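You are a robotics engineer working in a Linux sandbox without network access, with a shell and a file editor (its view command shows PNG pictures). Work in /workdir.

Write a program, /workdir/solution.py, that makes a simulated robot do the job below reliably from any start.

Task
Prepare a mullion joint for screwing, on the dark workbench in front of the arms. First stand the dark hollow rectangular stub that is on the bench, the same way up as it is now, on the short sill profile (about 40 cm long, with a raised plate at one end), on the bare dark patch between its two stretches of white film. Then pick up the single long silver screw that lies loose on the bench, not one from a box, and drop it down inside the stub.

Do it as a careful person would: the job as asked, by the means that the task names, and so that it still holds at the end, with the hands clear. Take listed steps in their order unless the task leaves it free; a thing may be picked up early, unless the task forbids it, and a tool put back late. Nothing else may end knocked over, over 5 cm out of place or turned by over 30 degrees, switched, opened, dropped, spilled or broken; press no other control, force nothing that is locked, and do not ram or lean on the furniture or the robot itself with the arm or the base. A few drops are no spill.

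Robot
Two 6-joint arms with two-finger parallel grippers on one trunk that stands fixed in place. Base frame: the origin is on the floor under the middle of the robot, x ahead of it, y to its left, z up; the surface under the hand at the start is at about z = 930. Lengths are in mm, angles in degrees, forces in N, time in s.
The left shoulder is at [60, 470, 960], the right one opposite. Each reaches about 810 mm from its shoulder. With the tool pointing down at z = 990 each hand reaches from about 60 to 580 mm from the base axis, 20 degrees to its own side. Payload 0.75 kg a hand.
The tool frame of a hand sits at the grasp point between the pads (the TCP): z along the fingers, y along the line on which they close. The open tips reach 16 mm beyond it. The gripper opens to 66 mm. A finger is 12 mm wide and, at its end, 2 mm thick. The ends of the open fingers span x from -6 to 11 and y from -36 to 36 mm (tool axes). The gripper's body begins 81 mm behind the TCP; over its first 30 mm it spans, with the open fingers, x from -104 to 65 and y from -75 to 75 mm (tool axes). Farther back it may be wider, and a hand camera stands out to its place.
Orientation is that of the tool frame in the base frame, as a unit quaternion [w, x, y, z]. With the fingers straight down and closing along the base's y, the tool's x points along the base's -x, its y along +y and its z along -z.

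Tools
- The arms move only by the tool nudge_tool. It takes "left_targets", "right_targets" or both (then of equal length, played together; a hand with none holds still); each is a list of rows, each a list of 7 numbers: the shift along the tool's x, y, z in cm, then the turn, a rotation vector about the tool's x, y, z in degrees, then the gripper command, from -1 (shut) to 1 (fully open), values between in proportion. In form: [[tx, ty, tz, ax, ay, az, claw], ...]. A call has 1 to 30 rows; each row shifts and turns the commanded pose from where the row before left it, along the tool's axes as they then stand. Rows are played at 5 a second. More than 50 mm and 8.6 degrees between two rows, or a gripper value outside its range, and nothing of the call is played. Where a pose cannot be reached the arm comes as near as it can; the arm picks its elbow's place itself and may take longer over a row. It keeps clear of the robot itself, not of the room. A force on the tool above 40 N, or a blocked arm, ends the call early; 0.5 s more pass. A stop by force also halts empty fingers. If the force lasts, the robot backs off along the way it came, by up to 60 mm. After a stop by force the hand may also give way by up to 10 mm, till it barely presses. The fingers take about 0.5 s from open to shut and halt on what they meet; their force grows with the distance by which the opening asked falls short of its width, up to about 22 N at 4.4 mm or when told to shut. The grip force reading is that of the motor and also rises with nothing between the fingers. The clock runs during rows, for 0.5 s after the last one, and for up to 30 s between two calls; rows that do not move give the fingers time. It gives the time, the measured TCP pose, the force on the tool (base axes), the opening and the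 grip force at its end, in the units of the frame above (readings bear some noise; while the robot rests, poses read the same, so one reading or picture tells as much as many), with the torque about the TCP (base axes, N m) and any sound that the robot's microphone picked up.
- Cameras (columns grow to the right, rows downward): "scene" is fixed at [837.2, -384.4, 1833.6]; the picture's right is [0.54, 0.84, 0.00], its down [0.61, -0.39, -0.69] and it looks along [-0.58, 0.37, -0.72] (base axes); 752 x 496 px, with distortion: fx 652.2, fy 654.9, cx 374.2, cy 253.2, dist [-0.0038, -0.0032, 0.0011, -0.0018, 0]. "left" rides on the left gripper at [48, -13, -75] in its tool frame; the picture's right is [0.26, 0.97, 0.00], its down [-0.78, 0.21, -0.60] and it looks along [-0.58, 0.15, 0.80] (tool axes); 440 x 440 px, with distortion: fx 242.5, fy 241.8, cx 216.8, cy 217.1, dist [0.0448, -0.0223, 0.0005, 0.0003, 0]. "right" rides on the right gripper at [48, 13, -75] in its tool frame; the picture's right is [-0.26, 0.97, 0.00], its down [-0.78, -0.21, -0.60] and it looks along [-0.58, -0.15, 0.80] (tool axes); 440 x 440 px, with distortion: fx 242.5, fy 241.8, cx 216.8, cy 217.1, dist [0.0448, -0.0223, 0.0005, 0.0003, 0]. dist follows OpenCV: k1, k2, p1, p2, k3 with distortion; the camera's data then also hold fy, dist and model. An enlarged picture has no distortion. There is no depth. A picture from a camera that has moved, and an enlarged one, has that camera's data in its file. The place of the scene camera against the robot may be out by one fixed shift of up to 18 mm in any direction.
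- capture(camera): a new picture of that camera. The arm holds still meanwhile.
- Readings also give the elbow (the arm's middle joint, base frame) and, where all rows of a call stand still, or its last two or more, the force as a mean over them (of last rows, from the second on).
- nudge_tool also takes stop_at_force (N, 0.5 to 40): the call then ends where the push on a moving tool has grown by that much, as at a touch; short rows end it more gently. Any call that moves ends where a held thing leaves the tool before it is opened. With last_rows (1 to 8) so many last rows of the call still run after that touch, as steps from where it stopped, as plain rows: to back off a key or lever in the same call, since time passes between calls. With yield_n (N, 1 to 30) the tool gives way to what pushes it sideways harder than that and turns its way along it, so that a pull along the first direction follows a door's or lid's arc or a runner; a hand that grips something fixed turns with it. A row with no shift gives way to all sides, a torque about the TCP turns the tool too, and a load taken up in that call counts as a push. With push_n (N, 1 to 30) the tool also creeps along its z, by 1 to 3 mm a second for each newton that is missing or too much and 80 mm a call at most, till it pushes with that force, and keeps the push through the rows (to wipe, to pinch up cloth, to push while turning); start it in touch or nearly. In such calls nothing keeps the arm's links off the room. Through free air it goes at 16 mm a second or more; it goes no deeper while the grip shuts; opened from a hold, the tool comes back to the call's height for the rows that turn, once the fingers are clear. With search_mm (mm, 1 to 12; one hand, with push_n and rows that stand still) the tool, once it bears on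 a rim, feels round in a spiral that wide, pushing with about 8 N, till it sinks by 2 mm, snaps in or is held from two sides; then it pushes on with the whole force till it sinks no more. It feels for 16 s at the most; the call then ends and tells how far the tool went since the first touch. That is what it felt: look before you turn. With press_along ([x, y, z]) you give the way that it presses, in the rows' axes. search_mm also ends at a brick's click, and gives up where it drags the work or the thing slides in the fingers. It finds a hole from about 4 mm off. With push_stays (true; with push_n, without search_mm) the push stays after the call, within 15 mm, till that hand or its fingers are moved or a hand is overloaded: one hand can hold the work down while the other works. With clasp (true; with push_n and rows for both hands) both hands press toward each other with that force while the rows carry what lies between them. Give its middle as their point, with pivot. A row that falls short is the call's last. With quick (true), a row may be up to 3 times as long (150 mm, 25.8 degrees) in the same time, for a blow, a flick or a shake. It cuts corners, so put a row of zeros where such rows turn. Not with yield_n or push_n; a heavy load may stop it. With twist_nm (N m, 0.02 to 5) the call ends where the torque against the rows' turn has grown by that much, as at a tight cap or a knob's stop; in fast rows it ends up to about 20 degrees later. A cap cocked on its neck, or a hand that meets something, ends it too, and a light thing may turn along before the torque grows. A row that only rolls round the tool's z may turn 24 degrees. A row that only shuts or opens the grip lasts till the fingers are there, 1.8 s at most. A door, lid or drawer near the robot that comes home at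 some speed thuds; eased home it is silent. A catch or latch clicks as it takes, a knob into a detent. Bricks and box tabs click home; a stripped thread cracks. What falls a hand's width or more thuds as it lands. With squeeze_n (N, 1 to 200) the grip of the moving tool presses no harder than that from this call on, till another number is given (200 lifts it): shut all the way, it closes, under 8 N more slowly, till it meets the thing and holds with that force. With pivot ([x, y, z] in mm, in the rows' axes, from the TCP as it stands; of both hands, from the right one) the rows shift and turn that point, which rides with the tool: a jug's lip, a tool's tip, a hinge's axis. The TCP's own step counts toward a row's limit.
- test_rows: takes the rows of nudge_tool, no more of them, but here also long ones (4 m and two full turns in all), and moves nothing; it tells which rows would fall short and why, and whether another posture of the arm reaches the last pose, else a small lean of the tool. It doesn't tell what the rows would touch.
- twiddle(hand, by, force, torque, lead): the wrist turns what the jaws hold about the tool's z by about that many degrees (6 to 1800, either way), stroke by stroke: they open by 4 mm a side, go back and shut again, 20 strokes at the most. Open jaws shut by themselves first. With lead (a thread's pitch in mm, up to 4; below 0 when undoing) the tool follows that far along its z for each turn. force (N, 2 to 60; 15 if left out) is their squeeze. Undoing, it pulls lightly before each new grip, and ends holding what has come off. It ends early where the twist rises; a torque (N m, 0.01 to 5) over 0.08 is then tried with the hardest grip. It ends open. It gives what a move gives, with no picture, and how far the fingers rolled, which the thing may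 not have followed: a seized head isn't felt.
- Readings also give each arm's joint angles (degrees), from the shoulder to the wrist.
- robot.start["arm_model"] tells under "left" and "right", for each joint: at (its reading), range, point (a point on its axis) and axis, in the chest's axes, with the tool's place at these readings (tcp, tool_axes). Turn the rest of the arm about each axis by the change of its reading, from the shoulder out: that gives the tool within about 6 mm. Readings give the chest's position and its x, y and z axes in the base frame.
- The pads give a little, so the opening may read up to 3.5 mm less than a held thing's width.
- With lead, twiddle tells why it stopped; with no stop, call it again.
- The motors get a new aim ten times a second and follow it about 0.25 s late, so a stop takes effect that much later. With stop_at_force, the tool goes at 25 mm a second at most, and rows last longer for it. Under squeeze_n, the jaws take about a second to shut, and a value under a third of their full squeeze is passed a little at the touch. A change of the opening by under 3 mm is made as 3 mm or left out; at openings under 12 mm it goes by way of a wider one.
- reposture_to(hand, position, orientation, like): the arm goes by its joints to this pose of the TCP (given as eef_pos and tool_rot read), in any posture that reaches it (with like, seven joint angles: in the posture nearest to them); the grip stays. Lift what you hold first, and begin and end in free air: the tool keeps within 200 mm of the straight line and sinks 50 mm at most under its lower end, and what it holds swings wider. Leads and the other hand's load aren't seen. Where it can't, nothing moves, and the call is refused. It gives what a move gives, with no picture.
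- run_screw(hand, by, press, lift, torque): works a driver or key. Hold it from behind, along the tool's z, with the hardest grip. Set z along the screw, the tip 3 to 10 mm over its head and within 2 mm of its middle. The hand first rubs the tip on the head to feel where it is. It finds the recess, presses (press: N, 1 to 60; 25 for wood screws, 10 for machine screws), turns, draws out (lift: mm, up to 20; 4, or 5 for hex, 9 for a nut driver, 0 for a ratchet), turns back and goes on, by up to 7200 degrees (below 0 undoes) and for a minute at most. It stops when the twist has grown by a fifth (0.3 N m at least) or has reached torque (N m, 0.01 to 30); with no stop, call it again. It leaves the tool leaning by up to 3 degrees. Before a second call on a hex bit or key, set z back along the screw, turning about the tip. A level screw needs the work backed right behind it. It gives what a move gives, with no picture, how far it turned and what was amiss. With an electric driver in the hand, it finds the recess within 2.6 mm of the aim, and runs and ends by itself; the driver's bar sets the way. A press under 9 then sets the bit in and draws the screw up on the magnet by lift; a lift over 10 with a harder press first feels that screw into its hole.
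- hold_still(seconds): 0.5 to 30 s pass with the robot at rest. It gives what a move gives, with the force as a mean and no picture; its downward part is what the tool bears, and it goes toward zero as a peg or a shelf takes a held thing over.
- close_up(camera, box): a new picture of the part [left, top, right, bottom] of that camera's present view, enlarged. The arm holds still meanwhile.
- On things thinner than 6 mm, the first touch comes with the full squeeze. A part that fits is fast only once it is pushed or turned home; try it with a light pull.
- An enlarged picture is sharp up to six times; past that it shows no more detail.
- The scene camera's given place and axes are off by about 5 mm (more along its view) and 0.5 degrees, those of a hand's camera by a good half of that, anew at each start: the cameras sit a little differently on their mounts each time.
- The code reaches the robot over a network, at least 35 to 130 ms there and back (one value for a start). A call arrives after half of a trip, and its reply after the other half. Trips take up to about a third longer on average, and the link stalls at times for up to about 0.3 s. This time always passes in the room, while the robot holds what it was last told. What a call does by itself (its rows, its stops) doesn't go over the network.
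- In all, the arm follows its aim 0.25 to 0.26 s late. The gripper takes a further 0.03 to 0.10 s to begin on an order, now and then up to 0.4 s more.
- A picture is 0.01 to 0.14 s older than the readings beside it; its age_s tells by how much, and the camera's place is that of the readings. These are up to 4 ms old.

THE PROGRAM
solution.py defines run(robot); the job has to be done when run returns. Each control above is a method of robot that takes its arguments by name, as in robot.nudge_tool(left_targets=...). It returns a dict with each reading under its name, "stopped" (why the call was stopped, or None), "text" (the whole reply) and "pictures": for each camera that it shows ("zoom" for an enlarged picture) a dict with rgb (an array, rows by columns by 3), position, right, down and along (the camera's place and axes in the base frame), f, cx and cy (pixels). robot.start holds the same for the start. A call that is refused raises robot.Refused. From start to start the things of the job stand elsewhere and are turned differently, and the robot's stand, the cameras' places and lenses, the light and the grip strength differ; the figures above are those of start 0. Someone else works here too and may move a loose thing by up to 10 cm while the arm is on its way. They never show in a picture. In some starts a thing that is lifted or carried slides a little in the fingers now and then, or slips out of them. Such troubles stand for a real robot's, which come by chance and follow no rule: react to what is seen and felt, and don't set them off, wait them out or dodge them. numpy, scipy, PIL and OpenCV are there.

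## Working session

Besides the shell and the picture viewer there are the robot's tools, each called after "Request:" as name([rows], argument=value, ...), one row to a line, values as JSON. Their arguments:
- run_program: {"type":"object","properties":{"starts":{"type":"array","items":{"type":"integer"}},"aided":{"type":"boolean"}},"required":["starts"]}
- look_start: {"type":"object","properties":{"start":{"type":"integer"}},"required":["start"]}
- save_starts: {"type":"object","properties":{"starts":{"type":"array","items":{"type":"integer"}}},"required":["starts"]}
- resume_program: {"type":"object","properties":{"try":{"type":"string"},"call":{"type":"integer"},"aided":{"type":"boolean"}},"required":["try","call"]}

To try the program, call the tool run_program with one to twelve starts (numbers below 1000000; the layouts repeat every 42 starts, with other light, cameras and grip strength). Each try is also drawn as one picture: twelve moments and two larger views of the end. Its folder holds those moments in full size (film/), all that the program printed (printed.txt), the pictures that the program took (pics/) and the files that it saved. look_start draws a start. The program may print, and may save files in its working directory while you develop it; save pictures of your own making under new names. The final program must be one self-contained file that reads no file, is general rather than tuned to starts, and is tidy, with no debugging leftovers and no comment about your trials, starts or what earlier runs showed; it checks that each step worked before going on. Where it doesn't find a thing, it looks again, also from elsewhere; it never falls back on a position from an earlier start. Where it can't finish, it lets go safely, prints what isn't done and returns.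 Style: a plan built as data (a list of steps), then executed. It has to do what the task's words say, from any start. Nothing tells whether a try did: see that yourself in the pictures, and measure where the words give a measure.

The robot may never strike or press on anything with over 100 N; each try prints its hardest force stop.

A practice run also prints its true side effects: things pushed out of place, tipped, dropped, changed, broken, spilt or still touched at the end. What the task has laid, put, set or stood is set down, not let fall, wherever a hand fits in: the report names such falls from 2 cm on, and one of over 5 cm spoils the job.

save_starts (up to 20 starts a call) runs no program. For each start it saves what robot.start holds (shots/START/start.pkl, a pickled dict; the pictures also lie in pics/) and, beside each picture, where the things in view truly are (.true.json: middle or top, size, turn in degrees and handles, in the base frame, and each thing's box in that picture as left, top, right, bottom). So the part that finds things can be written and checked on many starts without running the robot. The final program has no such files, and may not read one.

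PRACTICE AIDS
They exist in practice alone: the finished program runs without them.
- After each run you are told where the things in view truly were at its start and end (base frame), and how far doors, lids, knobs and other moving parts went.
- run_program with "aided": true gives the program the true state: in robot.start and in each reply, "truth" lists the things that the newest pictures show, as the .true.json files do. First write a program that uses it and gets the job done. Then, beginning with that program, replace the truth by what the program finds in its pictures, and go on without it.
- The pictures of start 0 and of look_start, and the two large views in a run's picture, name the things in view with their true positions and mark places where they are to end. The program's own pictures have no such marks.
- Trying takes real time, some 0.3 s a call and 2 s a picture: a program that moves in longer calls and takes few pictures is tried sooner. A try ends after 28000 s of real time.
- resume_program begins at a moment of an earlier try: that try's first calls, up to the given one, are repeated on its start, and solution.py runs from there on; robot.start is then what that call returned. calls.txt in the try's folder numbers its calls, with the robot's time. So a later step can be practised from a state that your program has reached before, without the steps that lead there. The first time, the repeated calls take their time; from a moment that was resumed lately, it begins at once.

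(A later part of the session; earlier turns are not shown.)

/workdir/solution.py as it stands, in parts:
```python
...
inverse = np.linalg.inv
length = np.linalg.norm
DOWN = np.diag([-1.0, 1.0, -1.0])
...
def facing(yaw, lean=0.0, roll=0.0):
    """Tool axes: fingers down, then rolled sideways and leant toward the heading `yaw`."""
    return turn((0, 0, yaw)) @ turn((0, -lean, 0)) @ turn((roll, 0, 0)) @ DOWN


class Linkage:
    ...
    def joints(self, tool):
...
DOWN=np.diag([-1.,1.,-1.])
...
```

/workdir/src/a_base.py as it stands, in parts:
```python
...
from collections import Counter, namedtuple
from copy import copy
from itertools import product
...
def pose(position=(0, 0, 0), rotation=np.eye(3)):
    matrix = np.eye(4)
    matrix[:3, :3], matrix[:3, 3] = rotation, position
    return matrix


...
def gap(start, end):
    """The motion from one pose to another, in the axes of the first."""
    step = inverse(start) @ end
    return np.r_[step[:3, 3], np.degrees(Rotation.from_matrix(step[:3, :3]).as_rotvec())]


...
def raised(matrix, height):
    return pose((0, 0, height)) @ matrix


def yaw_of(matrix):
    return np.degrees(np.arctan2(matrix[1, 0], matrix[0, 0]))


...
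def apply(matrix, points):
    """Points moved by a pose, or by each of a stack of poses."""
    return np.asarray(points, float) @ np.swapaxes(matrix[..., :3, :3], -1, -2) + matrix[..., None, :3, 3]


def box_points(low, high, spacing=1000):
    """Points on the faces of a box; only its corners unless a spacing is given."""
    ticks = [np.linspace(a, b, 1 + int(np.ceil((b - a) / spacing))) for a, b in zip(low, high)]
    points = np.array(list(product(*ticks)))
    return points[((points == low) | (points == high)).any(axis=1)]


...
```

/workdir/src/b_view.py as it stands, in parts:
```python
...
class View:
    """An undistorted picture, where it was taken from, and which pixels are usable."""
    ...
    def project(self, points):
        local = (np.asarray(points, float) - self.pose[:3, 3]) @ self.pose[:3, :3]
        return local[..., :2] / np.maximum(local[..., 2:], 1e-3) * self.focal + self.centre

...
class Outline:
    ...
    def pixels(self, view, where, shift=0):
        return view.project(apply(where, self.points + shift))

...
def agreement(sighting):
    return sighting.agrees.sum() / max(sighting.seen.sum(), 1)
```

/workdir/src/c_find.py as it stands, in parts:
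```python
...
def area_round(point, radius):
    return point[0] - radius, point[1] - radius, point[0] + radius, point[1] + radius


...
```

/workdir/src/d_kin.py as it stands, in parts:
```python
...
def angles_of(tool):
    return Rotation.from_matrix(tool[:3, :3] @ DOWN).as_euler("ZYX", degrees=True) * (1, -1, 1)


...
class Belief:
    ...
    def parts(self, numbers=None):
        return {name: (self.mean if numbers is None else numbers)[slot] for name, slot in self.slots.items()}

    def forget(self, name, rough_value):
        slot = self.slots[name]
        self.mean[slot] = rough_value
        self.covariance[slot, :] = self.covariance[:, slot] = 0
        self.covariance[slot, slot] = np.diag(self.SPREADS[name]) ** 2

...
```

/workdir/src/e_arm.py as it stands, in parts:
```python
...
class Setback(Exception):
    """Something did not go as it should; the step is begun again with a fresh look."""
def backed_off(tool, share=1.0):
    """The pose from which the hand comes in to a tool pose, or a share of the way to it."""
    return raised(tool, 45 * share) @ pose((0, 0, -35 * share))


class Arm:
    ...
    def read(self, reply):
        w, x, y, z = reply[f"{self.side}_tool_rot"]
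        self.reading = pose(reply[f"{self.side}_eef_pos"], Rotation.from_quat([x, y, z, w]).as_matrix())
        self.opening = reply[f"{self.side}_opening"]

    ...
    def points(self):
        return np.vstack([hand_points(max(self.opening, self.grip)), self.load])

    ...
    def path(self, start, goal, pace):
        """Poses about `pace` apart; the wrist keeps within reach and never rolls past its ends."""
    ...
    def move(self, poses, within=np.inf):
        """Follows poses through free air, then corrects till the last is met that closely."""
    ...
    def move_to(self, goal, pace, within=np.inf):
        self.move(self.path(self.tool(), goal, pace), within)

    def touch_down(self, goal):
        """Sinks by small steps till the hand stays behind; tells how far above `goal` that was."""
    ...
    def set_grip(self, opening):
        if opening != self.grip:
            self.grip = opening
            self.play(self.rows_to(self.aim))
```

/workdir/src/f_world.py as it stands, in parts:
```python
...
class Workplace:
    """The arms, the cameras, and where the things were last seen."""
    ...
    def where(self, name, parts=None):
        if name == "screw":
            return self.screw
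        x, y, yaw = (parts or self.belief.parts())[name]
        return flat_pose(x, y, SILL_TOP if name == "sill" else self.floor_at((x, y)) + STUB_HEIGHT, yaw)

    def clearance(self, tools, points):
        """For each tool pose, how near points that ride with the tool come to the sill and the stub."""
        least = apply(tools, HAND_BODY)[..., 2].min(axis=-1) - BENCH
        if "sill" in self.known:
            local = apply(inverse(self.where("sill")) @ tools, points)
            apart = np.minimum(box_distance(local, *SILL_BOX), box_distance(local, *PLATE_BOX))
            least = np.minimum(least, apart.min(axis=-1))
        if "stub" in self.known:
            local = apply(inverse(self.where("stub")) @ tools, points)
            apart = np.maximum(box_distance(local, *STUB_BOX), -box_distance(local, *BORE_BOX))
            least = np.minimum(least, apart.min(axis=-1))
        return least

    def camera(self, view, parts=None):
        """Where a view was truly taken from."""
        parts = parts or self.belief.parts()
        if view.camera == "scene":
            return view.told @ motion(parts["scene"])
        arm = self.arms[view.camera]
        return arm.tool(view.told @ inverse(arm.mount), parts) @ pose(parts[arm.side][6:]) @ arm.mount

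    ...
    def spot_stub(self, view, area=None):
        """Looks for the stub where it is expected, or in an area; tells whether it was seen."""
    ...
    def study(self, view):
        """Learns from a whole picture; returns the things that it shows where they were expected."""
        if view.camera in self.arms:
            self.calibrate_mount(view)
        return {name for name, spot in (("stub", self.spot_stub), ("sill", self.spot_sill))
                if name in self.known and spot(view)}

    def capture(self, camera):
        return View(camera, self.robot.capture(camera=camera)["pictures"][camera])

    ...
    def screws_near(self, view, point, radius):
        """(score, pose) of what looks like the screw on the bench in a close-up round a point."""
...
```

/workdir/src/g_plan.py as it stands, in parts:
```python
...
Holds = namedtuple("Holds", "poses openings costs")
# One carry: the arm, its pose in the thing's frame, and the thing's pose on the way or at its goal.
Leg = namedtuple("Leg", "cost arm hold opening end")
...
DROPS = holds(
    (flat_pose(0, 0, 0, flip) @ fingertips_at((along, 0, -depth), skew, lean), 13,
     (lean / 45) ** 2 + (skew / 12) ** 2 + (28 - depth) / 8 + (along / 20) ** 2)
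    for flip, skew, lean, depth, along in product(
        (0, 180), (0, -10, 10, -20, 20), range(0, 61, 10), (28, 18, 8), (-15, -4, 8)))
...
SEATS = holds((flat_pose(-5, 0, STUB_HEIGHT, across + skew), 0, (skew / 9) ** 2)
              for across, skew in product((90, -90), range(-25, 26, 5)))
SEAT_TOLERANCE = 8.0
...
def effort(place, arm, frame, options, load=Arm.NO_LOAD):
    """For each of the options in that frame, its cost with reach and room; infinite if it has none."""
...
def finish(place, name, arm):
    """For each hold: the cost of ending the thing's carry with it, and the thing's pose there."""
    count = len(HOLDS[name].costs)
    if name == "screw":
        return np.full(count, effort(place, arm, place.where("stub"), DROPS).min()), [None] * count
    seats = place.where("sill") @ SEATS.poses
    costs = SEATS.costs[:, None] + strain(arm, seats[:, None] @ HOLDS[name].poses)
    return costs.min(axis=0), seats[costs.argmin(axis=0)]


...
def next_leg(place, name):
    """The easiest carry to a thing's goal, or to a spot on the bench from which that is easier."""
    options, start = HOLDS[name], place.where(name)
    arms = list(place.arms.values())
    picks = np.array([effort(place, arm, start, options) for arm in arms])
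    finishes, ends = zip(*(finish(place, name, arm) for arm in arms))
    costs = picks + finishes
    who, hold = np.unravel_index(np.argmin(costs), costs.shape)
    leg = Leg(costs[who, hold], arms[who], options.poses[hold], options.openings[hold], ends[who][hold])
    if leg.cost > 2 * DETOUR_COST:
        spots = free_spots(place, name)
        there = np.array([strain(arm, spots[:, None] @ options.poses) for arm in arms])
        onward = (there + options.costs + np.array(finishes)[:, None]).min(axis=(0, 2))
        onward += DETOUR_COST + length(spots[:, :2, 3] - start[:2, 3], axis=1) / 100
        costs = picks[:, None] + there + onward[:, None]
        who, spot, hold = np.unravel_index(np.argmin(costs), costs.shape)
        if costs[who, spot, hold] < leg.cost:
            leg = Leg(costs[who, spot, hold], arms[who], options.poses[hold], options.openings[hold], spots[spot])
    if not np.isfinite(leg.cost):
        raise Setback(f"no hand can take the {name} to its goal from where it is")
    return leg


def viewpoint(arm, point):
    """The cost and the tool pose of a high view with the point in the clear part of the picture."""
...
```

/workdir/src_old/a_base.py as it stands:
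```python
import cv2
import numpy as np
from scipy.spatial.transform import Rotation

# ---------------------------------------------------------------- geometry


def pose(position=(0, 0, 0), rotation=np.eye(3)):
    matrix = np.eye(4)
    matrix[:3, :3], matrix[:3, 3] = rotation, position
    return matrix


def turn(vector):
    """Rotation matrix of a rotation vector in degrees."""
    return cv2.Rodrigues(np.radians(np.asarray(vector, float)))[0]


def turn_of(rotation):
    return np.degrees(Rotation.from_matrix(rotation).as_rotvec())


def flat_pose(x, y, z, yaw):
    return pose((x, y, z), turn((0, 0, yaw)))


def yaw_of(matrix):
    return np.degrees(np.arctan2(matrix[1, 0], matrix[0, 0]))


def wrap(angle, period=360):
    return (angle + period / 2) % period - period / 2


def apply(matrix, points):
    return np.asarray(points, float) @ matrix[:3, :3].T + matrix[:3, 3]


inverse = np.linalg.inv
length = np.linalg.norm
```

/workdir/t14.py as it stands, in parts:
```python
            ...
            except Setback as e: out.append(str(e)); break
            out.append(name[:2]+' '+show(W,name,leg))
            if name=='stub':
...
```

```bash
cd /workdir; python - <<'E'
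s=open('src/g_plan.py').read()
s=s.replace('''# One carry: the arm, its pose in the thing's frame, and the thing's pose on the way or at its goal.''','''# One carry: the hand's pose in the thing's frame, and where the thing is set down in the sill's
# frame; the screw's last carry has no such end.''')
s=s.replace("return costs.min(axis=0), seats[costs.argmin(axis=0)]","return costs.min(axis=0), SEATS.poses[costs.argmin(axis=0)]")
s=s.replace('''options.openings[hold], spots[spot])''','''options.openings[hold],
                      inverse(place.where("sill")) @ spots[spot])''')
open('src/g_plan.py','w').write(s)
s=open('t14.py').read()
s=s.replace("            out.append(name[:2]","            leg=leg._replace(end=None if leg.end is None else W.where('sill')@leg.end)\n            out.append(name[:2]")
open('t14.py','w').write(s)
E
cat > src/h_job.py <<'E'


# ---------------------------------------------------------------- the job

# Millimetres to a row of a fifth of a second.
BRISK, CAREFUL, SLOW = 30, 16, 7
ROOM = 18.0
# The readings of the opening that show a thing to be in the fingers.
GRIPS = {"stub": (STUB_WIDTH - 6, STUB_WIDTH + 4), "screw": (0.8, 10.5)}
BOXES = {"stub": STUB_BOX, "screw": SCREW_BOX}
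LOOKOUTS = [(x, y, BENCH) for x in (550, 380) for y in (150, -100, 380, -330)]


class Job:
    def __init__(self, robot):
        self.place = Workplace(robot)
        self.arms = self.place.arms.values()
        self.first_views = [View(*entry) for entry in robot.start["pictures"].items()]
        self.surveyed, self.not_the_screw = set(), []
        self.carried = None
        self.screw_dropped = False

    # ------------------------------------------------------------ getting about

    def travel(self, arm, goal, within=np.inf):
        """Up, across and down to a pose, as low as leaves room over the sill and the stub."""
        for other in self.arms:
            if other is not arm:
                self.park(other)
        self.go_over(arm, goal, within)

    def go_over(self, arm, goal, within=np.inf):
        start, pace = arm.tool(), CAREFUL if len(arm.load) else BRISK
        for level in max(start[2, 3], goal[2, 3]) + np.arange(0, 150, 8):
            first, second = raised(start, level - start[2, 3]), raised(goal, level - goal[2, 3])
            across = np.array(arm.path(first, second, pace))
            if (self.place.clearance(across, arm.points()).min() > ROOM
                    and arm.linkage.joints(across)[:, 4].min() > 14):
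                break
        arm.move([*arm.path(start, first, CAREFUL), *across, *arm.path(across[-1], goal, CAREFUL)], within)

    def parking_pose(self, arm):
        return pose(arm.linkage.shoulder + (240, 0, 210), DOWN)

    def is_parked(self, arm):
        return length(gap(arm.tool(), self.parking_pose(arm))[:3]) < 70

    def park(self, arm):
        if not self.is_parked(arm):
            self.go_over(arm, self.parking_pose(arm))

    def clear_hands(self):
        for arm in self.arms:
            self.park(arm)

    def hands_are_clear(self):
        return all(map(self.is_parked, self.arms))

    # ------------------------------------------------------------ looking

    def look(self, arm):
        view = self.place.capture(arm.side)
        return view, self.place.study(view)

    def look_at(self, point, arms):
        """The view of a point from the arm that has the best one, or None if none gets there."""
        cost, tool, arm = min(((*viewpoint(arm, point), arm) for arm in arms), key=lambda entry: entry[0])
        if not np.isfinite(cost):
            return None
        self.travel(arm, tool)
        return self.look(arm)[0]

    def survey(self, arm):
        """Lets an arm learn its errors from some views of the stub and the sill."""
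        if arm.side not in self.surveyed:
            self.surveyed.add(arm.side)
            for point in (self.place.where("stub")[:3, 3],
                          *apply(self.place.where("sill"), [(-250, 0, 0), (0, 0, 0)])):
                self.look_at(point, [arm])

    def views_of_bench(self):
        """Views with the areas to search in them, from the cheapest on."""
        yield self.place.capture("scene"), WORK_AREA
        if not self.hands_are_clear():
            self.clear_hands()
            yield self.place.capture("scene"), WORK_AREA
        for point in LOOKOUTS:
            view = self.look_at(point, self.arms)
            if view:
                yield view, area_round(point, 330)

    def find_sill_and_stub(self):
        place = self.place
        for view, area in self.views_of_bench():
            for name, spot in (("stub", place.spot_stub), ("sill", place.spot_sill)):
                if name not in place.known:
                    spot(view, area)
            while self.first_views:
                place.study(self.first_views.pop())
            if self.sill_and_stub_are_found():
                return

    def sill_and_stub_are_found(self):
        return {"sill", "stub"} <= self.place.known

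    def bench_points(self):
        """Points along the robot's side of the sill."""
        sill = self.place.where("sill")
        return apply(sill, [(x, 160 * np.sign(inverse(sill)[1, 3]), BENCH - SILL_TOP) for x in (-240, 0, 240)])

    def spot_screw(self, view, points, radius):
        found = [entry for point in points for entry in self.place.screws_near(view, point, radius)
                 if view.camera != "scene"
                 or all(length(entry[1][:3, 3] - point) > 25 for point in self.not_the_screw)]
        if found:
            self.place.screw = max(found, key=lambda entry: entry[0])[1]
            self.place.known.add("screw")
        return bool(found)

    def find_screw(self):
        self.clear_hands()
        if self.spot_screw(self.place.capture("scene"), self.bench_points(), 140):
            return
        for point in self.bench_points():
            view = self.look_at(point, self.arms)
            if view and self.spot_screw(view, [point], 140):
                return

    def screw_is_found(self):
        return self.screw_dropped or "screw" in self.place.known

    def confirm(self, arm, name):
        """Measures a thing anew from where the hand is."""
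        view, seen = self.look(arm)
        point = self.place.where(name)[:3, 3]
        if name == "stub":
            if name in seen or self.place.spot_stub(view, area_round(point, 170)):
                return
        elif self.spot_screw(view, [point], 45) or self.spot_screw(view, [point], 120):
            return
        else:
            self.not_the_screw.append(point)
        self.place.known.discard(name)
        raise Setback(f"the {name} is not to be seen where it was")

    # ------------------------------------------------------------ handling

    def check_grip(self, arm, name):
        low, high = GRIPS[name]
        if not low < arm.opening < high:
            raise Setback(f"the {name} is not in the fingers")

    def approach(self, name):
        """Brings a hand before the thing, sees it there, and returns the carry to make."""
        leg = next_leg(self.place, name)
        for _ in range(4):
            self.survey(leg.arm)
            self.travel(leg.arm, backed_off(self.place.where(name) @ leg.hold))
            self.confirm(leg.arm, name)
            leg = next_leg(self.place, name)
            rest = gap(leg.arm.tool(), backed_off(self.place.where(name) @ leg.hold))
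            if length(rest[:3]) < 35 and length(rest[3:]) < 20:
                return leg
        raise Setback(f"the {name} does not stay where it is seen")

    def pick_up(self, name):
        """Takes the thing and lifts it a little; returns the carry with the hold as it came out."""
        leg = self.approach(name)
        arm, start = leg.arm, self.place.where(name)
        tool = start @ leg.hold
        arm.set_grip(leg.opening)
        arm.move_to(backed_off(tool, 0.75), CAREFUL, within=1.5)
        self.place.known.discard(name)
        if name == "stub":
            arm.move_to(tool, SLOW, within=2)
        else:
            arm.move_to(raised(tool, 14), SLOW, within=1.5)
            if arm.touch_down(tool) > 9:
                raise Setback("the fingers stopped above the bench")
        arm.set_grip(0)
        self.check_grip(arm, name)
        hold = inverse(start) @ arm.tool()
        hold = pose(hold[:3, 3] * (1, 0, 1), facing(180 * round(angles_of(hold)[0] / 180), angles_of(hold)[1]))
        arm.load = apply(inverse(hold), box_points(*BOXES[name], 14))
        self.carried = name, leg._replace(hold=hold, end=inverse(self.place.where("sill")) @ start)
        arm.move_to(raised(arm.tool(), 22), SLOW)
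        self.check_grip(arm, name)
        return leg._replace(hold=hold)

    def let_go(self, arm, opening):
        """Opens the fingers and takes the hand away the way it came in."""
        arm.set_grip(opening)
        arm.load, self.carried = Arm.NO_LOAD, None
        arm.move_to(backed_off(arm.tool()), SLOW)
        arm.set_grip(WIDE_OPEN)

    def set_down(self, name, leg):
        arm, end = leg.arm, self.place.where("sill") @ leg.end
        tool = end @ leg.hold
        self.travel(arm, raised(tool, 25), within=3)
        arm.move_to(raised(tool, 12), SLOW, within=1.5)
        self.check_grip(arm, name)
        arm.touch_down(tool)
        self.let_go(arm, leg.opening)
        self.place.expect(name, end)
        self.confirm(arm, name)

    def move_stub(self):
        self.set_down("stub", self.pick_up("stub"))

    def stub_is_seated(self):
        """Whether the stub was last seen amid the sill with all its corners over the bare patch."""
        if not self.sill_and_stub_are_found():
            return False
        stub = inverse(self.place.where("sill")) @ self.place.where("stub")
        corners = apply(stub, box_points(*STUB_BOX))
        return np.abs(corners[:, 0]).max() < PATCH[0] and abs(stub[1, 3]) < SEAT_TOLERANCE

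    def drop_pose(self, arm):
        costs = effort(self.place, arm, self.place.where("stub"), DROPS, arm.load)
        if not np.isfinite(costs.min()):
            raise Setback("the hand cannot bring the screw into the stub")
        return self.place.where("stub") @ DROPS.poses[costs.argmin()]

    def drop_screw(self, arm):
        self.travel(arm, backed_off(self.drop_pose(arm)))
        self.confirm(arm, "stub")
        if not self.stub_is_seated():
            raise Setback("the stub is no longer on the patch")
        tool = self.drop_pose(arm)
        self.travel(arm, backed_off(tool, 0.7), within=2)
        arm.move_to(tool, SLOW, within=2.5)
        self.check_grip(arm, "screw")
        self.let_go(arm, DROPS.openings[0])
        self.screw_dropped = True
        self.confirm(arm, "stub")

    def move_screw(self):
        leg = self.pick_up("screw")
        if leg.end is None:
            self.drop_screw(leg.arm)
        else:
            self.set_down("screw", leg)

    def screw_is_dropped(self):
        return self.screw_dropped

    def recover(self):
        """Puts back what a hand still holds, and opens and lifts the hands."""
        if self.carried:
            name, leg = self.carried
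            with suppress(Setback):
                self.check_grip(leg.arm, name)
                self.set_down(name, leg)
        for arm in self.arms:
            if not self.is_parked(arm):
                with suppress(Setback):
                    self.let_go(arm, min(max(arm.opening + 12, arm.grip), WIDE_OPEN))


Step = namedtuple("Step", "goal act is_done tries")

PLAN = [
    Step("find the sill and the stub", Job.find_sill_and_stub, Job.sill_and_stub_are_found, 6),
    Step("find the screw", Job.find_screw, Job.screw_is_found, 6),
    Step("stand the stub on the bare patch", Job.move_stub, Job.stub_is_seated, 8),
    Step("drop the screw into the stub", Job.move_screw, Job.screw_is_dropped, 10),
    Step("take the hands clear", Job.clear_hands, Job.hands_are_clear, 3),
]


def run(robot):
    """Works at the first step that is not done, till all are or one has used up its tries."""
    job, tries = Job(robot), Counter()
    while True:
        left = [step for step in PLAN if not step.is_done(job)]
        if not left or tries[left[0].goal] == left[0].tries:
            break
        step = left[0]
        tries[step.goal] += 1
        try:
            step.act(job)
        except (Setback, robot.Refused) as trouble:
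            print(f"Trying to {step.goal}: {trouble}")
            job.recover()
    if left:
        with suppress(Setback, robot.Refused):
            job.clear_hands()
    for step in PLAN:
        print("Done:" if step.is_done(job) else "NOT DONE:", step.goal)
E
python - <<'E'
s=open('/workdir/src/f_world.py').read()
s=s.replace('''    def clearance(self''','''    def expect(self, name, where):
        """Notes roughly where a thing was set down."""
        self.known.add(name)
        if name == "screw":
            self.screw = where
        else:
            self.belief.forget(name, (*where[:2, 3], yaw_of(where)))

    def clearance(self''')
open('/workdir/src/f_world.py','w').write(s)
s=open('/workdir/src/a_base.py').read()
s=s.replace("from copy import copy","from contextlib import suppress\nfrom copy import copy")
open('/workdir/src/a_base.py','w').write(s)
E
cat > src/z_trace.py <<'E'


# ======== development tracing
import pickle, time, traceback
np.set_printoptions(suppress=True,precision=1,linewidth=200)
LOG=[]; IMS=[]; TR=open('trace.txt','w'); STATE={'t':0,'truth':None,'n':0}
def tr(*a): print('%3d %5.1f'%(STATE['n'],STATE['t']),*a,file=TR,flush=True)
class Rec:
    def __init__(s,r): s._r=r; s.start=r.start; s.Refused=r.Refused; LOG.append(('start',{},r.start))
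    def __getattr__(s,k):
        f=getattr(s._r,k)
        def g(**kw):
            r=f(**kw); LOG.append((k,kw,r)); STATE['t']=r.get('time_s',STATE['t']); STATE['n']+=1
            if r.get('truth') and k in('capture',): 
                for x in r['truth']:
                    if x['name'] in('grey mullion stub','long screw'): tr('      truth',x['name'][-5:],x['centre'],x['yaw'],'tilt',x['tilt'])
            if r.get('stopped'): tr('STOPPED',r['stopped'])
            return r
        return g
def P(T): return '[%.1f %.1f %.1f | %.1f %.1f %.1f]'%(*T[:3,3],*angles_of(T))
def F(T): return '[%.1f %.1f %.1f y%.1f]'%(*T[:3,3],yaw_of(T))
def draw(view,outline=None,s=None,extra=None,text=''):
    im=np.repeat(np.clip(255*(np.maximum(view.gray,0)/255)**0.7,0,255)[...,None],3,2).astype(np.uint8); im[view.clear<0.5]=im[view.clear<0.5]*np.array([1,.6,.6])
    im=np.ascontiguousarray(im)
    if extra is not None:
        for p in view.project(extra): cv2.circle(im,(int(np.clip(p[0],-999,2999)),int(np.clip(p[1],-999,2999))),1,(0,120,255),-1)
    if s is not None:
        for p,a,b in zip(outline.pixels(view,view.pose@s.relative),s.seen,s.agrees):
            if a: cv2.circle(im,(int(round(p[0])),int(round(p[1]))),1,(0,255,0) if b else (255,0,0),-1)
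        text+=' seen %.2f agr %.2f n %d'%(s.seen.mean(),agreement(s),s.agrees.sum())
    cv2.putText(im,'%d %s'%(STATE['n'],text),(5,430),0,.6,(255,255,0),2)
    return im
def hook(cls,name,after=None,before=None):
    f=getattr(cls,name) if cls else globals()[name]
    def g(*a,**k):
        if before: before(*a,**k)
        r=f(*a,**k)
        if after: after(r,*a,**k)
        return r
    if cls: setattr(cls,name,g)
    else: globals()[name]=g
def _bs(r,self,view,outline,guesses):
    if r is not None:
        IMS.append(draw(view,outline,r)); tr('    sight',view.camera,'rim' if outline is RIM else 'film','seen %.2f agr %.2f n %d'%(r.seen.mean(),agreement(r),r.agrees.sum()))
hook(Workplace,'best_sighting',_bs)
def _rb(self,view,name,s,m): STATE['pre']=gap(s.relative,inverse(self.camera(view))@self.where(name)) if name in self.known else None
def _rec(r,self,view,name,s,m): tr('    record',name,r,'pre',STATE['pre'],'post',gap(s.relative,inverse(self.camera(view))@self.where(name)),F(self.where(name)),self.belief.parts()[view.camera])
hook(Workplace,'record',_rec,_rb)
def _scr(r,view,area,z):
    tr('    screws',view.camera,[('%.2f'%a,F(w)) for a,w in r]); IMS.append(draw(view,extra=np.vstack([np.zeros((0,3))]+[apply(w,[(x,0,0) for x in range(-27,28,9)]) for a,w in r]),text=' '.join('%.2f'%a for a,w in r)))
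hook(None,'screws_in',_scr)
hook(None,'next_leg',lambda r,p,n: tr('  leg',n,r.arm.side,'cost %.1f'%r.cost,P(r.hold),r.opening,None if r.end is None else F(r.end)))
def _fo(r,self,poses,turn_back=True):
    T=self.tool(); tr('    moved',self.side[0],len(poses),P(T),'err',T[:3,3]-poses[-1][:3,3],'op',self.opening,'F',np.round(LOG[-1][2][self.side+'_ft_force']))
hook(Arm,'follow',_fo)
hook(Arm,'set_grip',lambda r,self,o: tr('    grip',o,'->',self.opening,P(self.tool())))
hook(Arm,'touch_down',lambda r,self,g: tr('  touched at %.1f'%r))
for _n in('survey','find_sill_and_stub','find_screw','pick_up','set_down','drop_screw','recover','let_go','confirm'):
    hook(Job,_n,before=lambda *a,_n=_n,**k: tr(_n.upper(),*[x for x in a if isinstance(x,str)]))
hook(Job,'stub_is_seated',lambda r,self: self.sill_and_stub_are_found() and self.place.where('stub')[2,3]>1000 and tr('  seated',r,F(inverse(self.place.where('sill'))@self.place.where('stub'))))
_run=run
def run(robot):
    t0=time.process_time()
    try: _run(Rec(robot))
    except Exception: tr(traceback.format_exc()); raise
    finally:
        tr('cpu',time.process_time()-t0); pickle.dump(LOG,open('log.pkl','wb'))
        ims=[cv2.resize(i,(330,330),interpolation=cv2.INTER_AREA) for i in IMS]
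        for k in range(0,len(ims),24):
            part=ims[k:k+24]; part+=[0*ims[0]]*(-len(part)%6)
            cv2.imwrite('sights%d.png'%(k//24),np.vstack([np.hstack(part[i:i+6]) for i in range(0,len(part),6)])[...,::-1])
E
cat > mk.sh <<'E'
#!/bin/bash
cd /workdir
cat src/[a-h]_*.py > solution.py
[ "$1" != final ] && cat src/z_trace.py >> solution.py
python -c "import ast;ast.parse(open('solution.py').read())"; python -m pyflakes solution.py 2>/dev/null | head
wc -l solution.py
E
chmod +x mk.sh; ./mk.sh; python -c "import dev"
```

```text
1280 solution.py
```

Request:
run_program(starts=[0], aided=true)

```text
start 0: the program ran to its end; ended at 82 s after 53 calls; force stops 0; side effects: none; picture: runs/011_start0/film.png
truly, at the start (base frame, mm): grey mullion stub middle [367.0, 192.0, 955.0], turned 106.0 degrees; sill profile top top [550.0, 240.0, 975.0], turned 180.0 degrees; long screw middle [442.0, 63.0, 934.0], turned -80.0 degrees; grey mullion stub bore top [368.0, 188.0, 930.0], turned 106.0 degrees; black-topped battery middle [575.0, -473.0, 953.0], turned -95.0 degrees; sill end channel middle [548.0, 354.0, 959.0], slid to 9.0 (shut 0.0, open 20.0); scrap tin middle [560.0, -330.0, 960.0], turned -180.0 degrees; short sill profile middle [550.0, 150.0, 952.0], turned 180.0 degrees; front sill screw middle [550.0, 50.0, 964.0], turned 180.0 degrees; battery charger plug middle [690.0, -637.0, 1060.0], turned -180.0 degrees; second connector far cheek middle [630.0, 481.0, 947.0], slid to 3.2 (shut 0.0, open 3.0)
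truly, at the end (base frame, mm): grey mullion stub middle [552.0, 255.0, 1000.0], turned 180.0 degrees; sill profile top top [550.0, 240.0, 975.0], turned 180.0 degrees; long screw middle [551.0, 252.0, 979.0], turned 2.0 degrees; grey mullion stub bore top [556.0, 255.0, 975.0], turned 180.0 degrees; black-topped battery middle [575.0, -473.0, 953.0], turned -95.0 degrees; sill end channel middle [548.0, 354.0, 959.0], slid to 9.0 (shut 0.0, open 20.0); scrap tin middle [560.0, -330.0, 960.0], turned -180.0 degrees; second connector screw middle [630.0, 500.0, 959.0], turned to 1800.0 degrees (shut 0.0, open 1800.0); second connector far cheek middle [630.0, 481.0, 947.0], slid to 3.2 (shut 0.0, open 3.0); second connector near cheek middle [630.0, 519.0, 947.0], slid to 3.2 (shut 0.0, open 3.0); mullion connector middle [630.0, 500.0, 945.0], turned 180.0 degrees; hand screwdriver middle [645.0, 649.0, 945.0], turned -12.0 degrees; battery charger plug middle [690.0, -637.0, 1060.0], turned -180.0 degrees
truly, parts that move: sill end channel slides from 0 (shut) to 20 (open) mm: 9 at the start, 9 to 9 on the way, 9 at the end; second connector far cheek slides from 0 (shut) to 3 (open) mm: 3.2 at the start, 3.2 to 3.2 on the way, 3.2 at the end; second connector screw turns from 0 (shut) to 1800 (open) degrees: 1800 at the start, 1800 to 1800 on the way, 1800 at the end; second connector near cheek slides from 0 (shut) to 3 (open) mm: 3.2 at the start, 3.2 to 3.2 on the way, 3.2 at the end; second connector screw shank slides from 0 (shut) to 4 (open) mm: 4 at the start, 4 to 4 on the way, 4 at the end; grey air screwdriver spindle turns from 0 (shut) to 360 (open) degrees: 0 at the start, 0 to 0 on the way, 0 at the end; grey air screwdriver direction switch slides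 from 0 (shut) to 12 (open) mm: 0 at the start, 0 to 0 on the way, 0 at the end; grey air screwdriver trigger slides from 0 (shut) to 6 (open) mm: -0 at the start, -0 to -0 on the way, -0 at the end
Done: find the sill and the stub
Done: find the screw
Done: stand the stub on the bare patch
Done: drop the screw into the stub
Done: take the hands clear
```

```bash
cd /workdir; wc -l src/*; cat runs/011_start0/trace.txt | cut -c1-230
```

```text
   77 src/a_base.py
  165 src/b_view.py
  139 src/c_find.py
  134 src/d_kin.py
  133 src/e_arm.py
  154 src/f_world.py
  117 src/g_plan.py
  290 src/h_job.py
   71 src/z_trace.py
 1280 total
  1   0.0       truth  stub [367.0, 192.0, 955.0] 106.0 tilt 0
  1   0.0       truth screw [442.0, 63.0, 934.0] -80.0 tilt 0
  1   0.0     sight scene rim seen 1.00 agr 0.99 n 171
  1   0.0     record stub True pre None post [ 0.1  0.1 -0.1 -0.  -0.1 -0. ] [369.7 189.7 980.0 y106.4] [-0.  -0.8 -0.8  0.1  0.  -0. ]
  1   0.0     sight scene film seen 1.00 agr 1.00 n 213
  1   0.0     record sill True pre None post [-1.4 -0.6  1.9 -0.   0.1  0. ] [551.1 259.9 975.0 y90.3] [ 0.  -2.9 -3.1  0.  -0.   0. ]
  1   0.0     sight left rim seen 0.32 agr 1.00 n 56
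  1   0.0     sight left film seen 0.17 agr 1.00 n 36
  1   0.0     sight scene rim seen 1.00 agr 0.99 n 171
  1   0.0     record stub True pre [ 0.9  0.3 -1.1 -0.1 -0.  -0. ] post [ 0.7  0.3 -0.8 -0.1 -0.  -0. ] [368.6 190.4 980.0 y106.4] [ 0.  -2.9 -3.   0.   0.  -0. ]
  1   0.0     sight scene film seen 0.98 agr 1.00 n 209
  1   0.0     record sill True pre [-1.5 -0.7  2.1 -0.   0.2  0.1] post [-1.1 -0.5  1.5 -0.   0.1  0. ] [551.2 259.7 975.0 y90.3] [ 0.  -3.6 -3.8  0.  -0.   0. ]
  2   5.0     moved l 8 [298.6 471.1 1170.7 | -0.1 -0.2 -0.3] err [-1.3  1.3  0.8] op 65.9 F [-5. -2. -7.]
  3   5.0       truth  stub [367.0, 192.0, 955.0] 106.0 tilt 0
  3   5.0       truth screw [442.0, 63.0, 934.0] -80.0 tilt 0
  4   5.0     screws scene [('0.99', '[445.4 58.3 933.5 y100.0]'), ('0.99', '[445.3 57.8 933.5 y100.1]')]
  5   5.0     screws scene [('-0.00', '[228.8 351.7 933.5 y55.3]')]
  6   5.0     screws scene [('0.29', '[235.0 501.9 933.5 y168.9]')]
  6   5.0 PICK_UP stub
  6   5.0   leg stub left cost 4.7 [0.0 0.0 -22.0 | 180.0 20.0 0.0] 66.0 [-5.0 0.0 50.0 y90.0]
  6   5.0 SURVEY
  7  10.0     moved l 17 [370.1 190.4 1089.9 | -41.8 -0.2 0.4] err [ 1.9  0.1 -0.1] op 65.9 F [ 17. -15.  10.]
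  8  10.0       truth  stub [367.0, 192.0, 955.0] 106.0 tilt 0
  8  10.0       truth screw [442.0, 63.0, 934.0] -80.0 tilt 0
  8  10.0     sight left rim seen 0.95 agr 1.00 n 164
  8  10.0     record stub True pre [-7.1 -5.6  1.5 -2.9 -0.4 -1.5] post [-0.   0.  -0.1 -0.5 -0.1  0. ] [369.2 197.3 980.0 y106.3] [-0.7 -0.1 -0.2  2.3 -0.8  1.1 -1.5  3.2  6.9]
  8  10.0     sight left film seen 0.76 agr 0.95 n 153
  8  10.0     record sill True pre [-0.7 -1.8  1.9 -1.1  0.3 -0.2] post [ 0.2 -1.  -0.7 -0.1  0.1 -0.1] [556.5 265.3 975.0 y90.2] [-0.8 -0.  -0.1  2.8 -1.7  1.2 -1.5  3.2  6.9]
  9  13.0     moved l 9 [485.2 70.5 1086.8 | -43.0 40.1 -0.1] err [-1.5 -0.7  4.5] op 65.9 F [ 13. -12.   6.]
 10  13.0       truth  stub [367.0, 192.0, 955.0] 106.0 tilt 0
 10  13.0       truth screw [442.0, 63.0, 934.0] -80.0 tilt 0
 10  13.0     sight left film seen 0.53 agr 0.99 n 111
 10  13.0     record sill True pre [ 1.6  0.7  2.1 -0.5  0.  -0. ] post [ 0.3  0.9  0.8 -0.   0.1 -0. ] [559.4 265.4 975.0 y90.1] [-0.6 -0.1 -0.   2.9 -2.   1.6 -1.6  3.2  6.8]
 11  15.7     moved l 9 [525.5 268.1 1077.3 | -23.3 14.8 -0.2] err [ 0.5 -2.8 -3.9] op 65.9 F [ 23. -11.  10.]
 12  15.7       truth  stub [367.0, 192.0, 955.0] 106.0 tilt 0
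 12  15.7       truth screw [442.0, 63.0, 934.0] -80.0 tilt 0
 12  15.7     sight left film seen 0.43 agr 1.00 n 91
 12  15.7     record sill True pre [ 0.4 -1.  -1.  -0.1  0.2 -0.6] post [-0.  -0.3 -0.6 -0.1  0.2 -0.4] [559.0 263.6 975.0 y90.2] [-0.7  0.  -0.1  2.9 -2.1  1.6 -1.6  3.2  6.8]
 13  19.3     moved l 13 [373.5 207.0 1033.4 | -74.3 19.9 0.0] err [ 0.6  0.7 -2.5] op 65.9 F [ 2. -2.  6.]
 13  19.3 CONFIRM stub
 14  19.3       truth  stub [367.0, 192.0, 955.0] 106.0 tilt 0
 14  19.3       truth screw [442.0, 63.0, 934.0] -80.0 tilt 0
 14  19.3     sight left rim seen 0.83 agr 1.00 n 144
 14  19.3     record stub True pre [-1.1  0.3  0.7 -0.1 -0.3 -0. ] post [-0.3  0.2  0.2 -0.2 -0.2  0. ] [376.6 195.2 980.0 y106.0] [-0.7  0.2 -0.5  2.9 -1.8  1.6 -1.6  3.2  6.8]
 14  19.3     sight left film seen 0.38 agr 1.00 n 80
 14  19.3     record sill True pre [-0.4 -0.9 -0.3  0.1 -0.2  0.3] post [-0.2 -0.7 -0.3  0.1 -0.1  0.3] [559.7 264.2 975.0 y90.1] [-0.7  0.3 -0.6  2.9 -1.7  1.6 -1.6  3.3  6.8]
 14  19.3   leg stub left cost 4.8 [0.0 0.0 -22.0 | 180.0 25.0 0.0] 66.0 [-5.0 0.0 50.0 y90.0]
 14  19.3     grip 66.0 -> 65.9 [374.5 206.6 1033.9 | -74.3 19.7 -0.0]
 15  20.7     moved l 2 [373.5 205.0 1015.4 | -74.3 24.7 0.3] err [-0.5 -0.9 -0.1] op 65.9 F [14. -9.  3.]
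 16  23.2     moved l 9 [376.2 195.8 957.3 | -73.6 24.8 0.0] err [-0.9  0.5 -0.7] op 65.9 F [3. 0. 7.]
 17  24.7     grip 0 -> 53.3 [376.0 195.3 957.0 | -73.6 25.1 -0.0]
 18  26.1     moved l 4 [376.5 195.9 978.5 | -73.5 25.1 0.0] err [ 0.5  0.6 -0.5] op 53.3 F [  0.   0. -11.]
 18  26.1 SET_DOWN stub
 19  32.5     moved l 29 [560.0 258.0 1023.4 | 0.1 24.9 0.2] err [ 0.6 -1.2 -3.6] op 53.3 F [-20.   8.  -8.]
 20  33.6     moved l 2 [559.1 258.9 1010.5 | -0.1 24.7 0.1] err [-0.3 -0.3 -3.5] op 53.3 F [ 22. -12.   3.]
 21  34.4     moved l 1 [558.8 259.2 1003.0 | 0.2 25.0 -0.1] err [-0.6  0.  -3.5] op 53.3 F [ 4. -3.  6.]
 22  35.4     moved l 1 [560.1 259.3 1001.7 | 0.1 25.3 -0.2] err [ 0.7  0.1 -0.8] op 53.3 F [ 2. -2.  8.]
 23  36.2     moved l 1 [559.9 259.4 1001.6 | 0.0 25.2 -0.1] err [0.5 0.2 3.1] op 53.3 F [ 2. -1. 11.]
 24  37.0     moved l 1 [561.2 258.9 1001.2 | 0.2 25.8 -0.2] err [ 1.8 -0.3  6.7] op 53.3 F [ 8. -5. 18.]
 25  37.9     moved l 1 [562.2 258.8 1001.3 | 0.3 26.5 -0.3] err [ 2.8 -0.4 10.8] op 53.3 F [ 8. -6. 21.]
 26  38.7     moved l 1 [561.8 258.9 1001.3 | 0.4 26.4 -0.3] err [ 2.4 -0.3  3.1] op 53.3 F [-5.  2.  3.]
 26  38.7   touched at -0.7
 26  38.7 LET_GO
 27  39.7     grip 66.0 -> 65.9 [559.3 259.9 994.7 | 0.3 24.9 -0.0]
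 28  42.7     moved l 12 [544.1 258.6 1073.5 | 0.6 24.7 -0.7] err [-0.5 -1.2  2.1] op 65.9 F [-0.  1. -9.]
 28  42.7     grip 66.0 -> 65.9 [544.1 258.6 1073.5 | 0.6 24.7 -0.7]
 28  42.7 CONFIRM stub
 29  42.7       truth  stub [552.0, 255.0, 1000.0] 180.0 tilt 0
 29  42.7       truth screw [442.0, 63.0, 934.0] -80.0 tilt 0
 29  42.7     sight left rim seen 0.92 agr 0.97 n 155
 29  42.7     record stub True pre [ 2.9 -0.2  0.6  0.  -0.   0.1] post [ 0.1  0.   0.4  0.  -0.  -0. ] [562.3 259.1 1025.0 y-179.9] [-0.7  0.3 -0.5  2.9 -1.7  1.6 -1.6  3.2  6.7]
 29  42.7     sight left film seen 0.34 agr 0.89 n 65
 29  42.7     record sill True pre [-0.2 -0.4 -0.6 -0.4  0.   0.3] post [-0.1 -0.2 -0.5 -0.4 -0.   0.2] [559.7 264.2 975.0 y90.1] [-0.7  0.3 -0.6  3.  -1.7  1.5 -1.6  3.2  6.8]
 29  42.7 PICK_UP screw
 29  42.7   leg screw left cost 8.1 [3.1 -0.0 14.4 | 180.0 20.0 0.0] 28 None
 29  42.7 SURVEY
 30  47.7     moved l 18 [442.2 72.1 1026.9 | -80.6 20.0 0.3] err [-0.6 -1.   1.1] op 65.9 F [ 22. -19.   6.]
 30  47.7 CONFIRM screw
 31  47.7       truth  stub [552.0, 255.0, 1000.0] 180.0 tilt 0
 31  47.7       truth screw [442.0, 63.0, 934.0] -80.0 tilt 0
 31  47.7     sight left film seen 0.23 agr 1.00 n 48
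 31  47.7     record sill True pre [ 1.6  2.4  0.  -0.2  0.1  0.3] post [ 1.6  1.8  0.3 -0.1  0.1  0.3] [560.4 263.4 975.0 y90.1] [-0.8  0.4 -0.7  3.  -1.8  1.5 -1.6  3.2  6.7]
 32  47.7     screws left [('0.99', '[453.4 65.1 933.5 y100.3]'), ('0.99', '[453.4 65.1 933.5 y100.3]')]
 32  47.7   leg screw left cost 8.5 [3.1 -0.0 14.4 | 180.0 20.0 0.0] 28 None
 33  49.2     grip 28 -> 28.1 [442.0 71.7 1027.0 | -80.5 20.0 0.4]
 34  50.2     moved l 2 [451.1 76.9 1004.0 | -79.8 19.7 -0.1] err [-0.2 -0.1 -2.3] op 28.1 F [ 0. -0.  5.]
 35  52.2     moved l 7 [454.0 68.6 960.1 | -79.8 19.7 -0.2] err [ 1.1  0.5 -1.8] op 28.1 F [ 3. -2.  7.]
 36  53.0     moved l 1 [452.8 68.5 950.6 | -79.5 19.9 -0.2] err [-0.   0.4 -5.5] op 28.1 F [ 6. -5.  6.]
 37  53.8     moved l 1 [453.0 68.2 948.4 | -79.4 20.0 -0.1] err [ 0.1  0.1 -3.8] op 28.1 F [12. -7. 12.]
 38  54.6     moved l 1 [453.2 68.3 948.4 | -79.4 20.3 -0.1] err [0.3 0.3 0.2] op 28.5 F [12. -7. 16.]
 39  55.5     moved l 1 [453.3 68.4 948.4 | -79.5 20.4 0.1] err [0.4 0.3 4.3] op 28.5 F [10. -6. 18.]
 40  56.3     moved l 1 [453.3 68.4 948.4 | -79.6 20.7 0.3] err [0.5 0.3 8.3] op 28.9 F [ 9. -2. 19.]
 41  57.1     moved l 1 [453.0 68.5 948.5 | -79.4 20.8 0.2] err [0.2 0.4 3.1] op 28.1 F [-8.  8.  6.]
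 41  57.1   touched at 0.5
 42  58.1     grip 0 -> 3.0 [450.2 66.6 948.5 | -79.6 20.5 0.0]
 43  59.6     moved l 4 [450.7 66.5 970.8 | -79.6 20.4 0.6] err [ 0.5 -0.1  0.3] op 3.0 F [ 1.  2. -9.]
 43  59.6 DROP_SCREW
 45  67.7     moved l 34 [546.2 257.2 1090.9 | -0.1 19.4 -0.1] err [-1.8 -0.8 -1.9] op 3.0 F [ 22. -12.   8.]
 45  67.7 CONFIRM stub
 46  67.7       truth  stub [552.0, 255.0, 1000.0] 180.0 tilt 0
 46  67.7       truth screw [538.0, 254.0, 1079.0] 0.0 tilt 2
 46  67.7     sight left rim seen 0.56 agr 1.00 n 97
 46  67.7     record stub True pre [ 0.   0.1  0.6  0.1 -0.1  0.1] post [ 0.1  0.   0.5  0.1 -0.1  0. ] [562.9 258.2 1025.0 y-179.9] [-0.8  0.4 -0.7  3.  -1.8  1.5 -1.7  3.2  6.7]
 46  67.7     sight left film seen 0.38 agr 0.96 n 77
 46  67.7     record sill True pre [ 0.  -1.3 -0.7  0.1  0.1 -0.1] post [ 0.1 -0.9 -0.7  0.1  0.1 -0. ] [559.9 263.3 975.0 y90.2] [-0.8  0.4 -0.7  3.  -1.8  1.5 -1.7  3.2  6.7]
 46  67.7   seated True [-5.4 -2.9 50.0 y89.9]
 47  69.5     moved l 4 [551.7 257.3 1069.3 | 0.0 20.0 -0.2] err [ 0.3 -0.6 -0.1] op 3.0 F [ 26. -12.   9.]
 48  71.8     moved l 8 [560.1 257.5 1015.1 | 0.2 20.1 -0.1] err [ 0.3 -0.3  0.2] op 3.0 F [ 4. -2.  7.]
 48  71.8 LET_GO
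 49  72.8     grip 13 -> 12.9 [559.9 257.4 1013.7 | 0.2 20.1 -0.1]
 50  75.8     moved l 12 [547.0 257.6 1093.2 | 0.7 20.2 -0.7] err [-0.8  0.2  1.6] op 12.9 F [-22.  11. -14.]
 51  77.0     grip 66.0 -> 65.9 [546.6 256.7 1093.6 | 0.2 20.1 -0.6]
 51  77.0 CONFIRM stub
 52  77.0       truth  stub [552.0, 255.0, 1000.0] 180.0 tilt 0
 52  77.0       truth screw [551.0, 252.0, 979.0] 2.0 tilt 30
 52  77.0     sight left rim seen 0.84 agr 1.00 n 145
 52  77.0     record stub True pre [ 0.2 -0.   0.4  0.1 -0.2  0. ] post [ 0.2 -0.   0.3  0.1 -0.1  0. ] [562.8 257.9 1025.0 y-179.9] [-0.8  0.4 -0.7  3.  -1.8  1.5 -1.7  3.2  6.7]
 52  77.0     sight left film seen 0.37 agr 0.97 n 76
 52  77.0     record sill True pre [ 0.1 -1.  -1.   0.2 -0.   0.1] post [ 0.1 -0.8 -0.9  0.2 -0.   0.1] [559.8 263.2 975.0 y90.2] [-0.8  0.4 -0.7  3.  -1.8  1.4 -1.7  3.2  6.7]
 53  81.6     moved l 17 [297.4 470.1 1168.2 | -0.3 0.4 -0.2] err [-2.5  0.3 -1.7] op 65.9 F [13. -2. 10.]
 53  81.6 cpu 6.386146300999999
```

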